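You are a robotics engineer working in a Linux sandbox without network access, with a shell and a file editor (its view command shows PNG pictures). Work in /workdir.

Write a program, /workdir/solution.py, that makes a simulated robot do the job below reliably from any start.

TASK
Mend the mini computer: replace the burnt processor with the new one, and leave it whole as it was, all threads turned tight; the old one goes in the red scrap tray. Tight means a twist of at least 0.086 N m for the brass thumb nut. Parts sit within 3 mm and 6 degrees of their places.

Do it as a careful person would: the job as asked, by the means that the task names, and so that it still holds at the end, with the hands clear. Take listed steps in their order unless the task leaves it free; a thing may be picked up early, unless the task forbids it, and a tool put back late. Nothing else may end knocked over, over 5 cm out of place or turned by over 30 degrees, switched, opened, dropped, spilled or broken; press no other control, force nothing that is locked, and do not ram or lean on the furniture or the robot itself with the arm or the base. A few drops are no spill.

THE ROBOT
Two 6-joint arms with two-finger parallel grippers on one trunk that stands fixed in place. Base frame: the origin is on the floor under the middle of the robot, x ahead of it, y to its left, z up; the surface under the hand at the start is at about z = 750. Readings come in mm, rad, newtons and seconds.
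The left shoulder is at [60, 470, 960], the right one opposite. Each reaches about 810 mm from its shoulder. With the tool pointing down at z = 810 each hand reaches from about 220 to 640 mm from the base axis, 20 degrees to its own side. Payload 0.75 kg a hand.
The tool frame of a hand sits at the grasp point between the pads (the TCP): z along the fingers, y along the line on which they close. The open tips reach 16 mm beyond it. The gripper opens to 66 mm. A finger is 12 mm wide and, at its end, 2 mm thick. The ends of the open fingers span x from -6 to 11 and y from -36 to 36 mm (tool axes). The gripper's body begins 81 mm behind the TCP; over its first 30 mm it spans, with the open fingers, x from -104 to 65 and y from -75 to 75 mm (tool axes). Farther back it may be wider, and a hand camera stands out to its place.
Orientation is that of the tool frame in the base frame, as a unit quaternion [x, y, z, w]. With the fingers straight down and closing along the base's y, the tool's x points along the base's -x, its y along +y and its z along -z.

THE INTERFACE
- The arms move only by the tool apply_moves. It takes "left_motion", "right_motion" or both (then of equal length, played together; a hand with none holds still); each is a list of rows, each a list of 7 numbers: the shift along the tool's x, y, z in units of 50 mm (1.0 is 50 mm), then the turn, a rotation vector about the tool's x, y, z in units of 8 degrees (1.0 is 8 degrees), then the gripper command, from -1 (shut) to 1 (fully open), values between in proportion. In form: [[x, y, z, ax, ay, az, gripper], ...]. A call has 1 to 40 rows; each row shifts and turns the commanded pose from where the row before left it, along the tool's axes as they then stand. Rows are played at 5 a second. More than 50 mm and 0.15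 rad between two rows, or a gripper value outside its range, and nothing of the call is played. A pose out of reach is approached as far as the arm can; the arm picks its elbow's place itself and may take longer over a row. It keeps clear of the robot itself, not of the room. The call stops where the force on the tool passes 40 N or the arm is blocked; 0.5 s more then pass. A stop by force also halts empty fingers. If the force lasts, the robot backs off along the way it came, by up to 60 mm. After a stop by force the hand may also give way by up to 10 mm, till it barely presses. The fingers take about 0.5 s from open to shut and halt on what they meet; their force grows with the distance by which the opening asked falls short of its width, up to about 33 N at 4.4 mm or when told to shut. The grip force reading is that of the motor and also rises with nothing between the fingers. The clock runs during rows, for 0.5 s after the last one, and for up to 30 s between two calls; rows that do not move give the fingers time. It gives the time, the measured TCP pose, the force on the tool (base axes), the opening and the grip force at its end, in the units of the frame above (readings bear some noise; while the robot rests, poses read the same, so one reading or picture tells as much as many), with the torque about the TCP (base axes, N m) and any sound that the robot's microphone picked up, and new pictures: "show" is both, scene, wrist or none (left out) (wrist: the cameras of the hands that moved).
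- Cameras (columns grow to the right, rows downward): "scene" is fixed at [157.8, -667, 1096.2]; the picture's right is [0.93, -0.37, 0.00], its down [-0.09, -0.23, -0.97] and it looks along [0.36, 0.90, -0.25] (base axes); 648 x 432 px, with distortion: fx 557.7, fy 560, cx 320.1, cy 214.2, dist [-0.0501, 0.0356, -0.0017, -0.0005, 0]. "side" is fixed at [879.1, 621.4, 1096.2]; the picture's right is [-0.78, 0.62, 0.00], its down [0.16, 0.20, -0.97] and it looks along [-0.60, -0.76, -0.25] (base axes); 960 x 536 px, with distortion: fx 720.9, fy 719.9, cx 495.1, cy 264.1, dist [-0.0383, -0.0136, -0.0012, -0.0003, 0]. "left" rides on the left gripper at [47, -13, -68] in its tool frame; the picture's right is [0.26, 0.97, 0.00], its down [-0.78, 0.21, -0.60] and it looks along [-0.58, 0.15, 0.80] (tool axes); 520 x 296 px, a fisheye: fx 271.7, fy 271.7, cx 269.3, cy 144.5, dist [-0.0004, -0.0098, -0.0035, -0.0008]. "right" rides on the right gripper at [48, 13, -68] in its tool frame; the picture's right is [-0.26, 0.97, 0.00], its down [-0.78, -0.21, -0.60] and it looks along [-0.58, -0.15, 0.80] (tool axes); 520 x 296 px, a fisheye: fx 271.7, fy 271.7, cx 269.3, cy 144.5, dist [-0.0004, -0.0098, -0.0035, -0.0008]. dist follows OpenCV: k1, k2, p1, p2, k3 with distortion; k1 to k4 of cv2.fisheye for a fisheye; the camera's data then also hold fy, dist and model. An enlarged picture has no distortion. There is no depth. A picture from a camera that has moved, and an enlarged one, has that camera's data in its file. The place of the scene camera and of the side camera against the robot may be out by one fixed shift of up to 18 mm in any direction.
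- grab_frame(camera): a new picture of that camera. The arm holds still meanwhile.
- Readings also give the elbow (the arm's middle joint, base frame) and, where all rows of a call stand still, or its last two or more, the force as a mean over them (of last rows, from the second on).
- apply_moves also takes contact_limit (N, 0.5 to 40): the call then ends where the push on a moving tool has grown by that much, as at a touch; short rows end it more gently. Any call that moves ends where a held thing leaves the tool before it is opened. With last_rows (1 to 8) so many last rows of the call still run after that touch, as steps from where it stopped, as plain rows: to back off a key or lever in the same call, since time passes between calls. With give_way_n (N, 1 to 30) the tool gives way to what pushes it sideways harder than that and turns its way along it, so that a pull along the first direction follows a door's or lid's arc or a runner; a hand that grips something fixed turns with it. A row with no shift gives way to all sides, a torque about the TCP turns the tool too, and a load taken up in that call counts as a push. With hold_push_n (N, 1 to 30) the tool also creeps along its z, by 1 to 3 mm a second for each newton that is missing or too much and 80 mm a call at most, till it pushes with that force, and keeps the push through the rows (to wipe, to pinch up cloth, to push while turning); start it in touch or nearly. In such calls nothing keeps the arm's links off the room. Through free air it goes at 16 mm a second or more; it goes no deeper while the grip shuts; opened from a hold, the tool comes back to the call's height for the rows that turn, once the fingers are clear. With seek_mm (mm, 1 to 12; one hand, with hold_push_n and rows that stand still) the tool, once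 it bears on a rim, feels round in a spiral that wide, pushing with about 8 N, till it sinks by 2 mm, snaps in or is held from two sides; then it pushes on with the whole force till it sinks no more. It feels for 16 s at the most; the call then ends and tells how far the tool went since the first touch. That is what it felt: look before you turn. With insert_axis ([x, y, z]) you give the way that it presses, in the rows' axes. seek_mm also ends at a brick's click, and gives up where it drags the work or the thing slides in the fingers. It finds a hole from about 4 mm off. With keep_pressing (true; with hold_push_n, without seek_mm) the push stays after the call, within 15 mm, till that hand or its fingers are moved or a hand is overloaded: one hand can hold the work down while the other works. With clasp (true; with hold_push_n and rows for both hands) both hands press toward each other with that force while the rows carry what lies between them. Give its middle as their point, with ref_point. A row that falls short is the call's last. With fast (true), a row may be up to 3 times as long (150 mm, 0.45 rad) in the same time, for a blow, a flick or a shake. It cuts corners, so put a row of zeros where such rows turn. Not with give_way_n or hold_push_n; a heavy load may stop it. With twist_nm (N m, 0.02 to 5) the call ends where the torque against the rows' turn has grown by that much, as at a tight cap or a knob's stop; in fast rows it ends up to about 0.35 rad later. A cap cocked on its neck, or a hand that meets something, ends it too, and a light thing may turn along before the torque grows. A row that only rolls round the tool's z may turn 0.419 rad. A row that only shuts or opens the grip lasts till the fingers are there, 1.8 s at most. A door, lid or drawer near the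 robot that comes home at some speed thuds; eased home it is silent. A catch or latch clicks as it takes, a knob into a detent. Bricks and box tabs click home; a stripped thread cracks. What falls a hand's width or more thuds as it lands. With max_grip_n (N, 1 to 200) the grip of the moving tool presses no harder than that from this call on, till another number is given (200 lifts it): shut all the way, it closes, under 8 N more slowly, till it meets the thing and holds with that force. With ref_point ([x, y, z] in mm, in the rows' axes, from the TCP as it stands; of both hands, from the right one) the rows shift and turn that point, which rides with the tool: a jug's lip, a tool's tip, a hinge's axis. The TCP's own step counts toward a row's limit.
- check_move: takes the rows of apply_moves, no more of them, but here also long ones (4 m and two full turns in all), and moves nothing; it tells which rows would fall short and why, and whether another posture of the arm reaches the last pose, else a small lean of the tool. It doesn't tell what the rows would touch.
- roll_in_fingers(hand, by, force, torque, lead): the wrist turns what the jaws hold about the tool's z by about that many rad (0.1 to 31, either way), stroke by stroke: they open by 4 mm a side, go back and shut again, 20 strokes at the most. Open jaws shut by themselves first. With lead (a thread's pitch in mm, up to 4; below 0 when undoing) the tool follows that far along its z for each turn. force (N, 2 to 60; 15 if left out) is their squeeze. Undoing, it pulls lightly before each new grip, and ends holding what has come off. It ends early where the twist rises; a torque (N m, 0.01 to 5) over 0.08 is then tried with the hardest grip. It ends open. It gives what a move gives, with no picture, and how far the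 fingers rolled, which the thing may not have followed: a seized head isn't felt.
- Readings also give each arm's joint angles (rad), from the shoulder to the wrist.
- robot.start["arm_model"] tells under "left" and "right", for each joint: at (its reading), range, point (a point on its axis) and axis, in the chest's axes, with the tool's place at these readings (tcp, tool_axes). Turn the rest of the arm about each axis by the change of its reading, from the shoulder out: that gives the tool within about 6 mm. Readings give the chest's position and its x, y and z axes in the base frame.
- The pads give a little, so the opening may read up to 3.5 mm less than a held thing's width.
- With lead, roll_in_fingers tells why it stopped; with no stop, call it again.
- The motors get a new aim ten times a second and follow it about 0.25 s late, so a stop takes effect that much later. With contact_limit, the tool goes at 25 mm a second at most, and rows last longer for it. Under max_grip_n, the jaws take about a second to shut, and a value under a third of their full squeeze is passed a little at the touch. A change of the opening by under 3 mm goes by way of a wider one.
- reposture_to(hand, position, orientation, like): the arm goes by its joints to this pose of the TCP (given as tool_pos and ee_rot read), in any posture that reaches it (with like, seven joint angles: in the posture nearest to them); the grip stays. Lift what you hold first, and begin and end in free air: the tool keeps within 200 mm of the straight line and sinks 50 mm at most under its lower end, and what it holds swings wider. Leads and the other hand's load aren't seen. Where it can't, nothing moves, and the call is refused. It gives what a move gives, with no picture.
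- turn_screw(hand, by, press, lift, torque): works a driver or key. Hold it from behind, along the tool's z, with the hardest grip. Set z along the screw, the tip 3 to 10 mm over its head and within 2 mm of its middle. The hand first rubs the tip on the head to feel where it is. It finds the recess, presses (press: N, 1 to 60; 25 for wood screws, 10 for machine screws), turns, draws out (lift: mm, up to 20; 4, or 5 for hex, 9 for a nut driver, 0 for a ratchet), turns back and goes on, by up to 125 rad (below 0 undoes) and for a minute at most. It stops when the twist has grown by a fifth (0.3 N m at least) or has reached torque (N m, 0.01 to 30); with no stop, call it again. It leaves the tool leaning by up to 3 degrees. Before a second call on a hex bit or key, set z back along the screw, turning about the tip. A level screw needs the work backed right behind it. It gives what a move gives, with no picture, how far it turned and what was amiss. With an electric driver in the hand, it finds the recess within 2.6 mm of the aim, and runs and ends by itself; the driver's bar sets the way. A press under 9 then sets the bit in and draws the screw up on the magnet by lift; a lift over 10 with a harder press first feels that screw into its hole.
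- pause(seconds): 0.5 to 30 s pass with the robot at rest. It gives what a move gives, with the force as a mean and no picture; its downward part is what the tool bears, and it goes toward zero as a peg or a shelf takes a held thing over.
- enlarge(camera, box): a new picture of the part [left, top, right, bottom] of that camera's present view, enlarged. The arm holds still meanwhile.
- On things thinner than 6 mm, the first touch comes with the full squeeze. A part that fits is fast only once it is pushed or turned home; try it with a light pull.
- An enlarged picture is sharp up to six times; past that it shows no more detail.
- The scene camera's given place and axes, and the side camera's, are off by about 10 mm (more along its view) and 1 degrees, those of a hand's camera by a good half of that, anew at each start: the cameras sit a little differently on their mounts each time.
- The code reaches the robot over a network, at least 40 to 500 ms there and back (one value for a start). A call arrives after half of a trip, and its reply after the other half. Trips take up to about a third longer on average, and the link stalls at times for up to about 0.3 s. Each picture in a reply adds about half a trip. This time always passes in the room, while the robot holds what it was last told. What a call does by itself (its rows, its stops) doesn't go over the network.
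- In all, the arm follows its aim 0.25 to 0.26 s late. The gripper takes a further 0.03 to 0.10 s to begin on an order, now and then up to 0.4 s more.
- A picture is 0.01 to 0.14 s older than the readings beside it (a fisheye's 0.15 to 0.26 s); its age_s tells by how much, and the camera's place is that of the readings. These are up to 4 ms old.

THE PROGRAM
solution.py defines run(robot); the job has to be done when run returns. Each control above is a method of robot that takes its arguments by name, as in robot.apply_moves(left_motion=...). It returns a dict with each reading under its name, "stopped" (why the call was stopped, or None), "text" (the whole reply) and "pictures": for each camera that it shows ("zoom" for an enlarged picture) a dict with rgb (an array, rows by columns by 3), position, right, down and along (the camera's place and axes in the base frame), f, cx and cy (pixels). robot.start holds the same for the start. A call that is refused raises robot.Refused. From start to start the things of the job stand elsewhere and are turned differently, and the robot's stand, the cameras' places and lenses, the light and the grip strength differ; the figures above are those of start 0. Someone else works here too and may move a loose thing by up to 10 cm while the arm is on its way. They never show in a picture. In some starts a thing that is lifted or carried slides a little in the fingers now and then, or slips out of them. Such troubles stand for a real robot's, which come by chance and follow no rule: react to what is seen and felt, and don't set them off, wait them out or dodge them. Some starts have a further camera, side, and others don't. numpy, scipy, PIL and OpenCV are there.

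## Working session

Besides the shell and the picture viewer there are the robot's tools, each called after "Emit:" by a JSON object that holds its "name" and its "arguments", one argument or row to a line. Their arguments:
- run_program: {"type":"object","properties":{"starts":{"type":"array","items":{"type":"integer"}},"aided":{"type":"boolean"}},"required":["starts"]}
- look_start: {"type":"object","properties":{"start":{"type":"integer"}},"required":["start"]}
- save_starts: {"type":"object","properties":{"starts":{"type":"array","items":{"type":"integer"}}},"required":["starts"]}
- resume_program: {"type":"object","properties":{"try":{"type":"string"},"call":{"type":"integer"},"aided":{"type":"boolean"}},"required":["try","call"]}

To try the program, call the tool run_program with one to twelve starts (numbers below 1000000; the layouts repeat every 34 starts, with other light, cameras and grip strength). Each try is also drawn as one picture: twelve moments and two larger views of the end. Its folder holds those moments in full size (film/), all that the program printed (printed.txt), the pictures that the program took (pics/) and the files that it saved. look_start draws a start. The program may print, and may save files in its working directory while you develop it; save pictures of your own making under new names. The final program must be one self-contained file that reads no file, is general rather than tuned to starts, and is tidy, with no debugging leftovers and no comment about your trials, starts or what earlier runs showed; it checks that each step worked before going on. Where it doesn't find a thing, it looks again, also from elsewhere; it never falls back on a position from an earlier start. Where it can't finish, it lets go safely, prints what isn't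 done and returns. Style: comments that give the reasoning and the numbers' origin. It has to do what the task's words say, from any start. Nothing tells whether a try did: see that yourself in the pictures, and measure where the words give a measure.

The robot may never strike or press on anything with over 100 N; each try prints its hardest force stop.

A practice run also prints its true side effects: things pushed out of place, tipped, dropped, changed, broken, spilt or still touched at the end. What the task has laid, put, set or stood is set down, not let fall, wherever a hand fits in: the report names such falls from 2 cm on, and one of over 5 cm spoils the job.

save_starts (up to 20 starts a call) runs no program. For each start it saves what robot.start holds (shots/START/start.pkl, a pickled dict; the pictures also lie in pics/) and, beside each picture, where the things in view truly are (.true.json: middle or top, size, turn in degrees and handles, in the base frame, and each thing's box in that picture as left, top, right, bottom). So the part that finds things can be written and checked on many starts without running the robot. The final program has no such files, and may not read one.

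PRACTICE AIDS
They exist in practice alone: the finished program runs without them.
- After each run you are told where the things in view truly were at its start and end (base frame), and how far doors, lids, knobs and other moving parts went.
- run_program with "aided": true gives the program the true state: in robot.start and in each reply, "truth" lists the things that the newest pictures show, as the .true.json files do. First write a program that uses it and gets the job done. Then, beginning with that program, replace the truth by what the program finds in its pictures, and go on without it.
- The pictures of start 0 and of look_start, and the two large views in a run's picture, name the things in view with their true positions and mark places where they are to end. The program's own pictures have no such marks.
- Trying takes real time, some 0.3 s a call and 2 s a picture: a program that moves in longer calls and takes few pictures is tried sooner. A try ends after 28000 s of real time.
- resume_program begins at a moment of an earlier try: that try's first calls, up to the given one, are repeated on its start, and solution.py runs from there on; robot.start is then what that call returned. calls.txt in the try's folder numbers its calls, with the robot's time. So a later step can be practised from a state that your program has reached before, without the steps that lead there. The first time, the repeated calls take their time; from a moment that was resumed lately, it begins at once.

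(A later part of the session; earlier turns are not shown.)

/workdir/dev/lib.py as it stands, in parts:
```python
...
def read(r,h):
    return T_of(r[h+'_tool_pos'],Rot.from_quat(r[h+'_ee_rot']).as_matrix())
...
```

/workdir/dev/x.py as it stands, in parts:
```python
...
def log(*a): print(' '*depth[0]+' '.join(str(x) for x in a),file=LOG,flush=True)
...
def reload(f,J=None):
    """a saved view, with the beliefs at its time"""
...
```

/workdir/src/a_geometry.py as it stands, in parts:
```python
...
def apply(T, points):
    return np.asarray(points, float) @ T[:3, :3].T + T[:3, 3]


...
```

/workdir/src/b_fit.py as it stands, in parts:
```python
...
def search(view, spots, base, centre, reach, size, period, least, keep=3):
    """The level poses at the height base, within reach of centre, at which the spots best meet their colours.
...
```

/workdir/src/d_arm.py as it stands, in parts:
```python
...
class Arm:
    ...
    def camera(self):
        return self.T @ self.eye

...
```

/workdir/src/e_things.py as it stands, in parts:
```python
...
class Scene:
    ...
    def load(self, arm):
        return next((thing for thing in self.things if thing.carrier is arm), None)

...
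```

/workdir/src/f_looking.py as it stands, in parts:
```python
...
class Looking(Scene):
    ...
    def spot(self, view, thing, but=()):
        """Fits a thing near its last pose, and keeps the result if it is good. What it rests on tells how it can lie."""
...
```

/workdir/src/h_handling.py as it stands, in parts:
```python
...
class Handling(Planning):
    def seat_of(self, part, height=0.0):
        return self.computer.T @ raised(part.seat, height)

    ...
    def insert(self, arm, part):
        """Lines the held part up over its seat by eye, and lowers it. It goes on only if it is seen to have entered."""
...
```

```bash
cd /workdir/runs; grep -h "^=== step" 029_start40/log.txt; grep -h "TROUBLE" 029_start*/log.txt | sed 's/^ *//' | sort | uniq -c | sort -rn; grep -h "TRUE" 029_start*/log.txt | grep -v "fan bracket\|heat sink\|clamp\|processor\|CPU" | head -20; df -h /workdir | tail -1; free -m
```

```text
=== step 0 find the computer and the new processor call 0 t 0.0
=== step 1 bring the computer within reach call 32 t 52.4
=== step 2 take out the fan bracket call 32 t 52.4
=== step 3 take out a thumb nut call 48 t 78.0
=== step 4 take out a thumb nut call 111 t 191.8
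=== step 5 take out the clamp bar call 172 t 303.1
=== step 6 take out the heat sink call 188 t 325.1
=== step 7 note how the processor lies call 205 t 352.0
=== step 8 take out the burnt processor call 207 t 355.3
=== step 9 put in the new processor call 228 t 384.8
=== step 10 put in the heat sink call 251 t 416.2
=== step 11 put in the clamp bar call 272 t 445.5
=== step 12 put in a thumb nut call 294 t 473.9
=== step 13 put in a thumb nut call 388 t 627.7
=== step 14 put in the fan bracket call 464 t 756.1
=== step 15 slide the computer back call 487 t 787.7
=== step 16 put the chip rest back call 487 t 787.7
=== step 17 put the burnt processor in the tray call 487 t 787.7
     18 TROUBLE the burnt processor is nowhere to be seen
      4 TROUBLE the left arm was stopped: stopped in row 3 (left hand): the held thing left the tool; the commanded pose is now the measured one
      1 TROUBLE the left arm was stopped: stopped in row 6 (left hand): the held thing left the tool; the commanded pose is now the measured one
      1 TROUBLE the left arm was stopped: stopped in row 5 (left hand): the held thing left the tool; the commanded pose is now the measured one
      1 TROUBLE the left arm was stopped: stopped in row 21 (left hand): the held thing left the tool; the commanded pose is now the measured one
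      1 TROUBLE the left arm was stopped: stopped in row 16 (left hand): the held thing left the tool; the commanded pose is now the measured one
  TRUE chip rest [385. 160. 765.] -> [347. 187. 780.] -44.0 1
  TRUE opened mini computer [419. -42. 787.] -> [390.  14. 787.] -151.0 0
  TRUE opened mini computer [379.  31. 787.] -> [423. -26. 787.] -121.0 0
  TRUE chip rest [349. 186. 769.] -> [386. 162. 780.] -114.0 0
  TRUE chip rest [491. 169. 765.] -> [392. 279. 784.] -120.0 1
  TRUE chip rest [392. 279. 784.] -> [389. 282. 757.] -120.0 1
  TRUE opened mini computer [505. -80. 787.] -> [448.  18. 787.] -75.0 0
  TRUE opened mini computer [448.  18. 787.] -> [403.  85. 787.] -90.0 0
  TRUE opened mini computer [389.  97. 787.] -> [516. -67. 787.] -50.0 0
  TRUE chip rest [390. 282. 768.] -> [487. 175. 778.] -54.0 1
  TRUE opened mini computer [434. 129. 787.] -> [437.  78. 787.] -71.0 0
  TRUE opened mini computer [431.  44. 787.] -> [410.  72. 787.] -96.0 0
  TRUE opened mini computer [393.  82. 787.] -> [469.  44. 787.] -81.0 0
  TRUE opened mini computer [469.  44. 787.] -> [440.  56. 787.] -78.0 0
  TRUE chip rest [450. 171. 767.] -> [387. 260. 783.] -121.0 1
  TRUE opened mini computer [459. -49. 787.] -> [400.  76. 787.] -89.0 0
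  TRUE opened mini computer [383.  87. 787.] -> [473. -33. 787.] -61.0 0
  TRUE chip rest [395. 259. 772.] -> [453. 173. 781.] -82.0 1
/dev/vda        252G  4.0G   78G   5% /
               total        used        free      shared  buff/cache   available
Mem:            3984         297        3751          13         120        3687
Swap:              0           0           0
```

```bash
cd /workdir/runs; grep -n "left the tool'\|left the tool;" 029_start*/log.txt | grep "##" | cut -c1-120; grep -n -B8 -A30 "stopped in row 3 (left" 029_start*/log.txt | grep -v "fit computer" | cut -c1-200 | head -70
```

```text
029_start19/log.txt:108:  ## 58 apply_moves {} ['stopped in row 21 (left hand): the held thing left the tool; the comman
029_start19/log.txt:469:  ## 308 apply_moves {} ['stopped in row 16 (left hand): the held thing left the tool; the comma
029_start19/log.txt:705:  ## 478 apply_moves {} ['stopped in row 3 (left hand): the held thing left the tool; the comman
029_start19/log.txt:740:  ## 503 apply_moves {} ['stopped in row 3 (left hand): the held thing left the tool; the comman
029_start19/log.txt:770:  ## 523 apply_moves {} ['stopped in row 3 (left hand): the held thing left the tool; the comman
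029_start31/log.txt:307:  ## 204 apply_moves {} ['stopped in row 5 (left hand): the held thing left the tool; the comman
029_start45/log.txt:733:  ## 527 apply_moves {} ['stopped in row 3 (left hand): the held thing left the tool; the comman
029_start8/log.txt:121:  ## 65 apply_moves {} ['stopped in row 6 (left hand): the held thing left the tool; the commande
029_start19/log.txt-697-  470 move [397.3  34.  823. ]@103 err [ 0.8 -0.6  0.8] [-0.2 -0.1 -0.1] F [1.5, -1.3, 4.0]
029_start19/log.txt-698-  471 grip 0 -> 16.6 32.5 moved [-1.  -0.5 -1.1]
029_start19/log.txt-699-  472 roll -2.48 0.11 {} -> -2.519 [-0.03, 0.05, 0.22] res 0.22 gap 16.6
029_start19/log.txt-700-  473 roll -2.30 0.11 {} -> -2.309 [-0.26, -0.19, 0.07] res 0.09 gap 16.3
029_start19/log.txt-701-  474 roll -2.09 0.11 {} -> -2.108 [0.16, 0.08, 0.18] res 0.17 gap 16.1
029_start19/log.txt-702-  475 roll -1.89 0.11 {} -> -1.892 [0.06, 0.09, 0.0] res -0.00 gap 14.1
029_start19/log.txt-703-  476 roll -1.67 0.11 {} -> -1.705 [0.31, 0.4, 0.27] res 0.25 gap 12.8
029_start19/log.txt-704-  477 roll -1.49 0.11 {} -> -1.494 [0.26, 0.23, 0.03] res 0.02 gap 9.3
029_start19/log.txt:705:  ## 478 apply_moves {} ['stopped in row 3 (left hand): the held thing left the tool; the commanded pose is now the measured one']
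029_start19/log.txt-706-  478 roll -1.27 0.11 {} -> -1.285 [0.22, 0.15, 0.01] res -0.00 gap 0.0
029_start19/log.txt:707:  TROUBLE the left arm was stopped: stopped in row 3 (left hand): the held thing left the tool; the commanded pose is now the measured one
029_start19/log.txt-708- > 478 t725 recover nut1
029_start19/log.txt-709-  480 grip 8.0 -> 8.1 0.1 moved [0. 0. 0.]
029_start19/log.txt-710-  > 480 t727 refind L computer
029_start19/log.txt-711-   481 move [348.5 107.3 930.4]@-49 err [-1.2  0.8  3.8] [-0.4 -0.4 -0.5] F [9.8, -13.6, -0.9]
029_start19/log.txt-713-  > 482 t731 refind L nut1
029_start19/log.txt-714-   483 move [379.2  41.9 884. ]@-52 err [-1.3  1.8 -4.8] [0.5 0.3 0.1] F [-9.7, 14.4, -0.9]
029_start19/log.txt-716-   484 fit nut1 0.83/65  [ 0.2  0.1 -1.6] [ 0.8  0.4 -0. ]  SEAT [ 0.4  0.1 -1.1] tilt 0.9 yaw 0.0 0.0s
029_start19/log.txt-717- 485 move [398.9  32.4 849.9]@-53 err [-0.3  2.1 -3.3] [0.5 0.5 0.2] F [-10.9, 13.8, 0.7]
029_start19/log.txt-719- 486 fit nut1 0.88/125  [ 0.3 -0.2  0.3] [ 0.1 -0.  -0. ]  SEAT [ 0.1  0.  -0.8] tilt 0.1 yaw 0.0 0.1s
029_start19/log.txt-720- 487 move [398.7  32.8 832. ]@-53 err [ 1.8 -1.8  3.1] [-0.2 -0.4 -0.2] F [1.8, -1.4, 4.5]
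029_start19/log.txt-721- 488 move [398.7  32.8 832. ]@-53 err [ 0.8 -1.7  1.9] [-0.2 -0.1  0.3] F [14.0, -17.7, -4.1]
029_start19/log.txt-722- 489 move [398.7  32.8 832. ]@-53 err [-0.4 -1.9  2.2] [-0.4  0.1 -0.1] F [14.6, -18.1, -3.1]
029_start19/log.txt-723- 490 move [398.7  32.8 832. ]@-53 err [-0.4 -0.8  0.7] [-0.3 -0.   0. ] F [12.1, -15.7, -3.2]
029_start19/log.txt-725- 491 fit nut1 0.89/125  [ 0.1 -0.1  0.1] [-0.3 -0.2  0. ]  SEAT [-0.   0.1 -0.7] tilt 0.3 yaw 0.0 0.1s
029_start19/log.txt-726- 492 move [398.8  32.7 821.5]@-53 err [-0.2  1.3 -1. ] [ 0.4  0.3 -0. ] F [-2.1, 2.9, 3.1]
029_start19/log.txt-727- > 492 t742 tighten L nut1
029_start19/log.txt-728-  493 roll -2.70 {} -> -2.700 [-0.18, -0.02, 0.0] res 0.01 gap 28.2
029_start19/log.txt-730-  494 fit nut1 0.83/127  [-0.3  0.3  0.8] [0.6 0.4 0. ]  SEAT [0.4 0.1 0.1] tilt 0.7 yaw 0.0 0.1s
029_start19/log.txt-731-  495 move [397.8  34.  821.5]@102 err [ 1.2 -0.9 -0.2] [-0.3 -0.2  0.1] F [13.3, -17.7, -5.0]
029_start19/log.txt-732-  496 move [397.8  34.  821.5]@102 err [-1.  -0.7  0. ] [-0.2 -0.1 -0.2] F [14.0, -17.5, -4.7]
029_start19/log.txt-733-  497 move [397.8  34.  821.5]@102 err [ 0.5 -0.1  0.1] [ 0.   0.1 -0. ] F [-11.1, 14.6, 1.7]
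029_start19/log.txt-734-  498 grip 0 -> 16.3 33.4 moved [-0.2 -0.4  0.6]
029_start19/log.txt-735-  ## 499 apply_moves {'twist_nm': 0.12} ['stopped in row 2 (left hand): the torque grew by the amount asked; the commanded pose is now the measured one']
029_start19/log.txt-736-  499 roll 2.70 {'twist_nm': 0.12} -> -2.571 [0.07, 0.27, -0.12] res -0.13 gap 15.0
029_start19/log.txt-737-  500 roll -2.35 0.11 {} -> -2.389 [-0.2, -0.23, 0.05] res 0.06 gap 13.7
029_start19/log.txt-738-  501 roll -2.17 0.11 {} -> -2.197 [-0.28, -0.18, -0.02] res -0.01 gap 10.4
029_start19/log.txt-739-  502 roll -1.98 0.11 {} -> -2.028 [-0.28, -0.26, 0.2] res 0.22 gap 8.7
029_start19/log.txt:740:  ## 503 apply_moves {} ['stopped in row 3 (left hand): the held thing left the tool; the commanded pose is now the measured one']
029_start19/log.txt-741-  503 roll -1.81 0.11 {} -> -1.864 [0.28, 0.16, -0.01] res -0.02 gap 0.0
029_start19/log.txt:742:  TROUBLE the left arm was stopped: stopped in row 3 (left hand): the held thing left the tool; the commanded pose is now the measured one
029_start19/log.txt-743- > 503 t756 recover nut1
029_start19/log.txt-744-  505 grip 8.0 -> 8.1 0.0 moved [-0.7  0.3  0. ]
029_start19/log.txt-745-  > 505 t758 refind L computer
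029_start19/log.txt-746-   506 move [348.4 107.2 929.5]@-49 err [ 1.1 -0.8  3.9] [-0.4 -0.4 -0.1] F [9.6, -13.1, -2.2]
029_start19/log.txt-748-  > 507 t762 refind L nut1
029_start19/log.txt-749-   508 move [376.8  44.6 884.7]@-52 err [-2.5  1.1 -4. ] [ 0.5  0.3 -0. ] F [-10.1, 14.9, -0.7]
029_start19/log.txt-751-   509 fit nut1 0.86/74  [ 0.1 -0.  -1.1] [ 0.8  0.2 -0. ]  SEAT [ 0.3  0.  -1. ] tilt 0.9 yaw 0.0 0.0s
029_start19/log.txt-752- 510 move [396.   35.1 849.7]@-54 err [-0.5  1.9 -3.5] [ 0.5  0.6 -0. ] F [-8.1, 9.9, 2.1]
029_start19/log.txt-754- 511 fit nut1 0.89/125  [ 0.1 -0.1  0.2] [ 0.3 -0.   0. ]  SEAT [ 0.2  0.  -0.8] tilt 0.3 yaw 0.0 0.1s
029_start19/log.txt-755- 512 move [395.6  35.2 832. ]@-54 err [ 1.5 -1.5  2.7] [-0.3 -0.1  0.1] F [0.9, -2.8, 4.1]
029_start19/log.txt-756- 513 move [395.6  35.2 832. ]@-54 err [-0.5  0.   1.1] [-0.1 -0.2 -0.1] F [14.0, -19.1, -4.3]
029_start19/log.txt-758- 514 fit nut1 0.90/125  [ 0.1 -0.2  0.1] [-0.2 -0.2 -0. ]  SEAT [-0.   0.1 -0.7] tilt 0.2 yaw 0.0 0.2s
029_start19/log.txt-759- 515 move [395.5  35.4 821.1]@-54 err [ 0.6 -0.4  1.3] [-0.3  0.  -0.1] F [-0.3, 1.0, 4.0]
029_start19/log.txt-760- > 515 t772 tighten L nut1
029_start19/log.txt-761-  516 roll -2.70 {} -> -2.693 [0.03, -0.04, -0.05] res -0.05 gap 28.1
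029_start19/log.txt-763-  517 fit nut1 0.80/130  [-0.5  0.3  1. ] [0.6 0.3 0. ]  SEAT [0.6 0.1 0.4] tilt 0.7 yaw 0.0 0.1s
029_start19/log.txt-764-  518 move [395.4  36.9 822.5]@102 err [0.7 0.  0.4] [ 0.  -0.2 -0.1] F [13.5, -17.9, -5.1]
029_start19/log.txt-765-  519 grip 0 -> 16.4 33.5 moved [-0.7  0.3  0.2]
029_start19/log.txt:766:  ## 520 apply_moves {'twist_nm': 0.12} ['stopped in row 3 (left hand): the torque grew by the amount asked; the commanded pose is now the measured one']
029_start19/log.txt-767-  520 roll 2.70 {'twist_nm': 0.12} -> -2.532 [0.17, 0.26, -0.17] res -0.18 gap 15.7
029_start19/log.txt-768-  521 roll -2.31 0.11 {} -> -2.349 [0.14, 0.34, 0.07] res 0.06 gap 14.2
029_start19/log.txt-769-  522 roll -2.13 0.11 {} -> -2.176 [-0.18, -0.12, 0.08] res 0.09 gap 13.1
029_start19/log.txt:770:  ## 523 apply_moves {} ['stopped in row 3 (left hand): the held thing left the tool; the commanded pose is now the measured one']
029_start19/log.txt-771-  523 roll -1.96 0.11 {} -> -2.028 [0.24, 0.15, 0.0] res -0.01 gap 0.1
029_start19/log.txt:772:  TROUBLE the left arm was stopped: stopped in row 3 (left hand): the held thing left the tool; the commanded pose is now the measured one
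029_start19/log.txt-773- > 523 t782 recover nut1
029_start19/log.txt-774-  525 grip 8.1 -> 8.0 0.0 moved [-0.6  0.8 -0. ]
029_start19/log.txt-775-  > 525 t784 refind L computer
029_start19/log.txt-776-   526 move [347.  110.2 930.3]@-49 err [ 0.3 -0.6  2.6] [-0.3 -0.3  0.3] F [10.4, -13.5, -1.9]
```

```bash
cd /workdir/runs; cat > /tmp/z.py <<'E'
import re,glob
for f in sorted(glob.glob('029_start*/log.txt')):
    cur=None; prev=''
    L=open(f).read().split('\n')
    for i,l in enumerate(L):
        m=re.search(r'> \d+ t\d+ (unscrew|tighten) L (\w+)',l)
        if m: print(); print(f[4:11],m[1][:3],m[2],end=' '); cur=m[1]
        elif re.search(r'> \d+ t\d+ (set_down|attempt|recover)',l): cur=None
        if cur and 'fit nut' in l and 'SEAT' in l and 'roll' in L[i-2]:
            print(re.search(r'SEAT \[\s*(\S+)\s+(\S+)\s+(\S+?)\s*\]',l)[3],end=' ')
        if cur and 'twist_nm' in l and ' roll ' in l:
            r=float(re.search(r'-> (\S+)',l)[1])
            if r<2.6: print('STOP%.1f'%(r+2.7),end=' ')
E
python /tmp/z.py
```

```text
start1/ uns nut0 0.2 0.4 0.5 1.5 2. 2.6 3.3 4.1 
start1/ uns nut1 0.4 1. 1.5 2.1 2.7 2.9 3.9 4.3 
start1/ tig nut1 4.3 3.6 3.4 3. 2.4 1.7 1. 0.8 0.4 
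start1/ tig nut0 3.8 3.5 2.4 1.7 1.2 0.7 0.3 STOP3.1 
start13 uns nut0 -0.2 0.1 0.5 1.1 1.7 2.2 3. 3.5 3.7 3.7 
start13 uns nut1 -0.3 0.2 0.8 1.2 1.9 2.5 2.9 3.4 3.8 
start13 tig nut1 3.9 3.1 2.8 2.2 1.7 1.2 0.1 -0.1 -0.7 
start13 tig nut0 4.9 4.5 3.9 3.4 2.8 2.2 1.7 STOP1.1 
start19 uns nut0 0.3 0.2 0.4 1.3 1.8 2.6 3. 3.6 4. 
start19 uns nut1 -0.4 -0. 0.5 1.2 2. 2.7 3.3 4.1 
start19 tig nut1 4.4 4.7 4.2 3.7 3.1 2.7 1.8 1.4 0.8 0.5 
start19 tig nut1 0.1 STOP0.1 
start19 tig nut1 0.4 STOP0.2 
start19 tig nut1 -0. STOP0.2 
start19 tig nut0 4.8 4. 3.9 3.3 3.1 2.4 1.6 STOP2.9 
start22 uns nut0 0.5 0.8 0.8 1.6 1.9 3.1 3.9 3.6 4.3 
start22 uns nut1 0.2 0.6 1.2 1.3 2. 2.5 3.3 3.9 
start22 tig nut1 4.4 4.3 3.7 3. 2.5 1.9 1.2 0.8 0.1 STOP0.2 
start22 tig nut0 4.8 4.3 3.8 3.4 2.7 1.7 1.3 STOP1.6 
start31 uns nut0 0. 0. 0.9 1.3 2.7 2.7 3.2 4.1 
start31 uns nut1 0.2 0.5 0.6 1.3 2.1 2.3 3.4 4.3 
start40 uns nut0 0.6 0.5 0.8 1.3 2.1 2.6 3.4 3.9 
start40 uns nut1 -0.1 0.3 1.1 1.6 2.1 2.7 3.3 4. 
start40 tig nut1 4.4 3.7 3.2 2.5 2.1 1.2 0.9 0.6 -0.1 STOP0.1 
start40 tig nut0 4.6 4.4 3.8 3.2 2.6 1.9 1.7 
start45 uns nut0 0.8 0.3 1. 1.4 2.3 2.8 3.5 4.2 
start45 uns nut1 -0.6 -0.4 0.8 1.5 2.4 2.7 3.3 4.1 
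start45 tig nut1 4.3 3.7 3.5 2.6 2.3 1.5 1. 0.4 0.3 STOP0.2 
start45 tig nut1 -0. STOP0.1 
start45 tig nut0 4.4 3.9 3.4 2.8 2.2 1.8 1. STOP2.5 
start8/ uns nut0 0. 0.8 0.8 1.2 2. 2.5 3.3 4.1 
start8/ uns nut1 -0. 0.2 0.4 1. 1.5 2.4 3.2 3.6 4. 
start8/ tig nut1 4.6 4.8 4.2 3.7 3. 2.5 1.7 1.3 0.7 STOP0.5 
start8/ tig nut0 4.8 4.1 3.5 3.1 2.5 2.1 1. STOP0.9 
```

```bash
cd /workdir/runs; python - <<'E'
import pickle,itertools
for s in (4,5,33):
    D=pickle.load(open(f'030_start{s}/D.pkl','rb')); print('start',s)
    for tag,g in itertools.groupby(D,key=lambda d:d[0]):
        g=list(g); print(' ',tag,' '.join('%.1f:%.2f'%(d[2],d[6]) for d in (g if not tag.startswith('loos') else g[:4])[-12:]),'z',g[-1][3],'tilt',g[-1][4])
E
cat 029_start40/printed.txt | tail -20; ls 029_start40 | grep -v "_v\.\|job_"
```

```text
start 4
  loosen0 -0.8:-0.04 -1.6:-0.07 -2.4:-0.05 -3.2:-0.06 z [804.0, 816.0] tilt 1
  loosen1 -0.8:-0.07 -1.6:-0.01 -2.4:-0.06 -3.2:-0.08 z [804.0, 816.0] tilt 0
  first0 1.5:0.00 1.9:0.03 2.2:0.08 2.6:0.11 3.0:0.14 3.4:0.12 3.8:0.16 4.2:0.09 4.3:0.17 4.7:0.17 5.1:0.24 5.4:0.33 z [802.0, 814.0] tilt 1
  second1 -5.5:0.12 -5.1:0.14 -4.8:0.14 -4.4:0.16 -4.0:0.26 -3.7:0.19 -3.6:0.16 -3.2:0.19 -2.9:0.20 -2.5:0.22 -2.2:0.19 -1.8:0.26 z [803.0, 815.0] tilt 0
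  back0 5.3:-0.17 5.3:-0.29 5.3:-0.16 5.3:-0.16 5.2:-0.34 5.2:-0.14 5.2:-0.33 5.2:-0.10 5.2:-0.09 5.2:-0.13 5.2:-0.00 5.2:-0.07 z [802.0, 814.0] tilt 0
start 5
  loosen0 -0.8:-0.09 -1.6:-0.07 -2.4:-0.07 -3.2:-0.03 z [804.0, 816.0] tilt 1
  loosen1 -0.8:-0.07 -1.6:-0.10 -2.4:-0.02 -3.2:0.03 z [804.0, 816.0] tilt 0
  first0 3.1:0.07 3.4:0.08 3.8:0.04 4.2:0.11 4.6:0.17 4.9:0.23 5.3:0.18 5.5:0.33 5.5:0.14 5.4:-0.04 5.4:0.04 5.4:0.03 z [802.0, 814.0] tilt 1
  second1 -7.3:0.18 -6.9:0.19 -6.5:0.17 -6.1:0.17 -5.8:0.19 -5.4:0.16 -5.0:0.13 -4.6:0.22 -4.3:0.22 -3.9:0.25 -3.8:0.13 -3.5:0.29 z [803.0, 815.0] tilt 1
  back0 5.2:-0.15 5.1:-0.20 5.1:-0.00 5.1:-0.02 5.1:-0.03 5.1:-0.01 5.1:-0.00 5.1:-0.09 5.1:-0.08 5.1:-0.18 5.1:-0.15 5.1:-0.09 z [802.0, 814.0] tilt 1
start 33
  loosen0 -0.8:-0.13 -1.6:-0.05 -2.4:-0.06 -3.2:-0.04 z [804.0, 816.0] tilt 1
  loosen1 -0.8:-0.02 -1.6:-0.05 -2.4:0.04 -3.2:0.06 z [804.0, 816.0] tilt 0
  first0 0.5:0.03 0.9:0.03 1.3:0.05 1.7:0.02 2.1:0.02 2.5:0.09 2.9:0.07 3.3:0.11 3.7:0.11 4.0:0.11 4.4:0.14 4.7:0.22 z [802.0, 814.0] tilt 1
  second1 -5.0:0.20 -4.6:0.20 -4.2:0.21 -3.9:0.20 -3.5:0.15 -3.3:0.12 -3.1:0.19 -2.7:0.22 -2.4:0.16 -2.0:0.18 -1.6:0.20 -1.2:0.29 z [803.0, 815.0] tilt 0
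  back0 4.5:-0.31 4.4:-0.31 4.4:-0.26 4.4:0.00 4.4:-0.01 4.4:-0.05 4.4:-0.03 4.4:-0.05 4.4:0.04 4.4:-0.09 4.4:-0.13 4.4:-0.13 z [802.0, 814.0] tilt 0
done
sim 864.8 pics 147 real 1308 cpu 89 MB 446
calls.txt
film.png
log.txt
map.png
printed.txt
solution.py
```

```bash
cd /workdir/runs; cat > /tmp/z2.py <<'E'
import sys; sys.path.insert(0,'/workdir/dev')
from x import *
import re,glob
for f in sorted(glob.glob('029_start*/log.txt'))[int(sys.argv[1])::2]:
    cur=None; L=open(f).read().split('\n'); J=None; out=''
    for i,l in enumerate(L):
        m=re.search(r'> \d+ t\d+ (unscrew|tighten) L (\w+)',l)
        if m: out+='\n%s %s %s '%(f[4:11],m[1][:3],m[2]); cur=m[1]; k=int(m[2][3])
        elif re.search(r'> \d+ t\d+ (set_down|attempt|recover)',l): cur=None
        if cur and 'fit nut' in l and 'SEAT' in l:
            n=int(l.split()[0]); J,v,d=reload(f[:-7]+'%03d_v.pkl'%n,J); nut=J.nuts[k]
            if nut.carrier is not J.computer: continue
            J.spot(v,J.computer,[nut]); J.spot(v,nut)
            S=inv(J.seat_of(nut)); eye=apply(S,v.camera[:3,3]); top=apply(S@nut.T,(0,0,10)); way=top-eye
            t=-(eye[:2]@way[:2])/(way[:2]@way[:2]); z=eye[2]+t*way[2]-10
            out+=('%.1f ' if 'roll' in L[i-2] else '(%.1f) ')%z
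        if cur and 'twist_nm' in l and ' roll ' in l:
            r=float(re.search(r'-> (\S+)',l)[1])
            if r<2.6: out+='STOP%.1f '%(r+2.7)
    print(out)
E
cd /workdir; cd runs; (python /tmp/z2.py 0 > /tmp/a.txt & python /tmp/z2.py 1 > /tmp/b.txt; wait); cat /tmp/a.txt /tmp/b.txt | grep .
```

```text
start1/ uns nut0 (0.2) (0.3) 0.1 -0.4 -0.5 0.4 1.1 1.7 2.4 3.0 
start1/ uns nut1 (0.5) (0.4) -0.2 0.2 0.9 1.4 2.2 2.8 3.4 4.0 
start1/ tig nut1 3.8 3.3 2.7 2.0 1.4 0.8 0.1 -0.1 -0.3 (-0.1) 
start1/ tig nut0 3.8 3.2 2.6 2.0 1.4 1.0 0.4 STOP3.1 (0.5) 
start19 uns nut0 (0.3) (0.1) -0.1 0.0 0.3 1.0 1.5 2.2 2.7 3.4 3.4 
start19 uns nut1 (0.2) (0.2) -1.1 -0.5 -0.4 0.5 1.0 1.5 2.1 2.7 
start19 tig nut1 4.2 4.2 3.5 2.9 2.3 1.7 1.0 0.4 -0.1 -0.3 
start19 tig nut1 -0.3 STOP0.1 
start19 tig nut1 -0.3 STOP0.2 
start19 tig nut1 -0.4 STOP0.2 (-0.6) 
start19 tig nut0 4.3 3.8 3.2 2.7 2.0 1.4 0.9 STOP2.9 (0.9) 
start31 uns nut0 (-0.2) (-0.2) -0.0 -0.4 -0.1 0.5 1.4 1.9 2.3 3.1 
start31 uns nut1 (0.3) (0.2) (0.2) -0.4 -0.5 0.0 0.6 1.1 1.8 2.6 3.3 
start45 uns nut0 (-0.0) (-0.0) 0.3 -0.3 -0.4 0.5 1.3 1.9 2.6 3.2 
start45 uns nut1 (0.5) (0.2) -0.7 -0.5 0.3 1.0 1.5 2.1 2.9 3.2 
start45 tig nut1 3.5 2.8 2.0 1.4 0.9 0.4 0.0 -0.5 -0.5 STOP0.2 
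start45 tig nut1 -0.7 STOP0.1 (-0.6) 
start45 tig nut0 3.7 3.0 2.5 1.8 1.1 0.6 0.2 STOP2.5 (1.2) 
start13 uns nut0 (0.1) (0.1) -0.0 0.0 0.3 1.0 1.5 2.1 2.8 3.4 3.2 3.2 
start13 uns nut1 (0.2) (0.2) -0.9 -0.5 -0.1 0.5 1.3 1.8 2.1 2.6 2.7 
start13 tig nut1 3.8 2.9 2.3 1.7 1.2 0.5 -0.1 -0.6 -0.5 (0.0) 
start13 tig nut0 4.0 3.5 2.8 2.2 1.6 1.0 0.6 STOP1.1 (0.9) 
start22 uns nut0 (0.2) (0.1) 0.1 -0.1 0.1 0.7 1.4 2.1 2.8 3.2 3.0 
start22 uns nut1 (0.0) (0.0) -0.6 -0.6 0.2 0.1 0.7 1.3 2.2 2.6 
start22 tig nut1 4.2 3.8 3.5 2.4 2.0 1.9 1.3 0.6 -1.0 STOP0.2 (-0.1) 
start22 tig nut0 3.3 2.7 2.0 1.5 0.9 0.4 0.3 STOP1.6 (1.2) 
start40 uns nut0 (0.5) (0.4) 0.2 0.1 0.2 0.9 1.6 2.2 2.8 3.4 
start40 uns nut1 (0.4) (0.3) -0.7 -0.4 0.4 0.9 1.5 2.1 2.7 3.3 
start40 tig nut1 4.0 3.4 2.8 2.2 1.6 1.0 0.5 0.1 0.0 STOP0.1 (-0.4) 
start40 tig nut0 4.1 3.4 2.9 2.3 1.8 1.1 0.9 (0.3) 
start8/ uns nut0 (0.4) (0.3) 0.1 0.1 0.4 1.0 1.6 2.2 2.8 3.5 
start8/ uns nut1 (0.4) (0.3) -0.7 -0.5 -0.4 0.5 1.0 1.4 2.3 2.7 2.6 
start8/ tig nut1 4.4 3.8 3.3 2.8 1.9 1.9 1.2 1.1 0.2 STOP0.5 (-0.1) 
start8/ tig nut0 3.3 2.6 2.0 1.5 0.8 0.3 0.2 STOP0.9 (1.9) 
```

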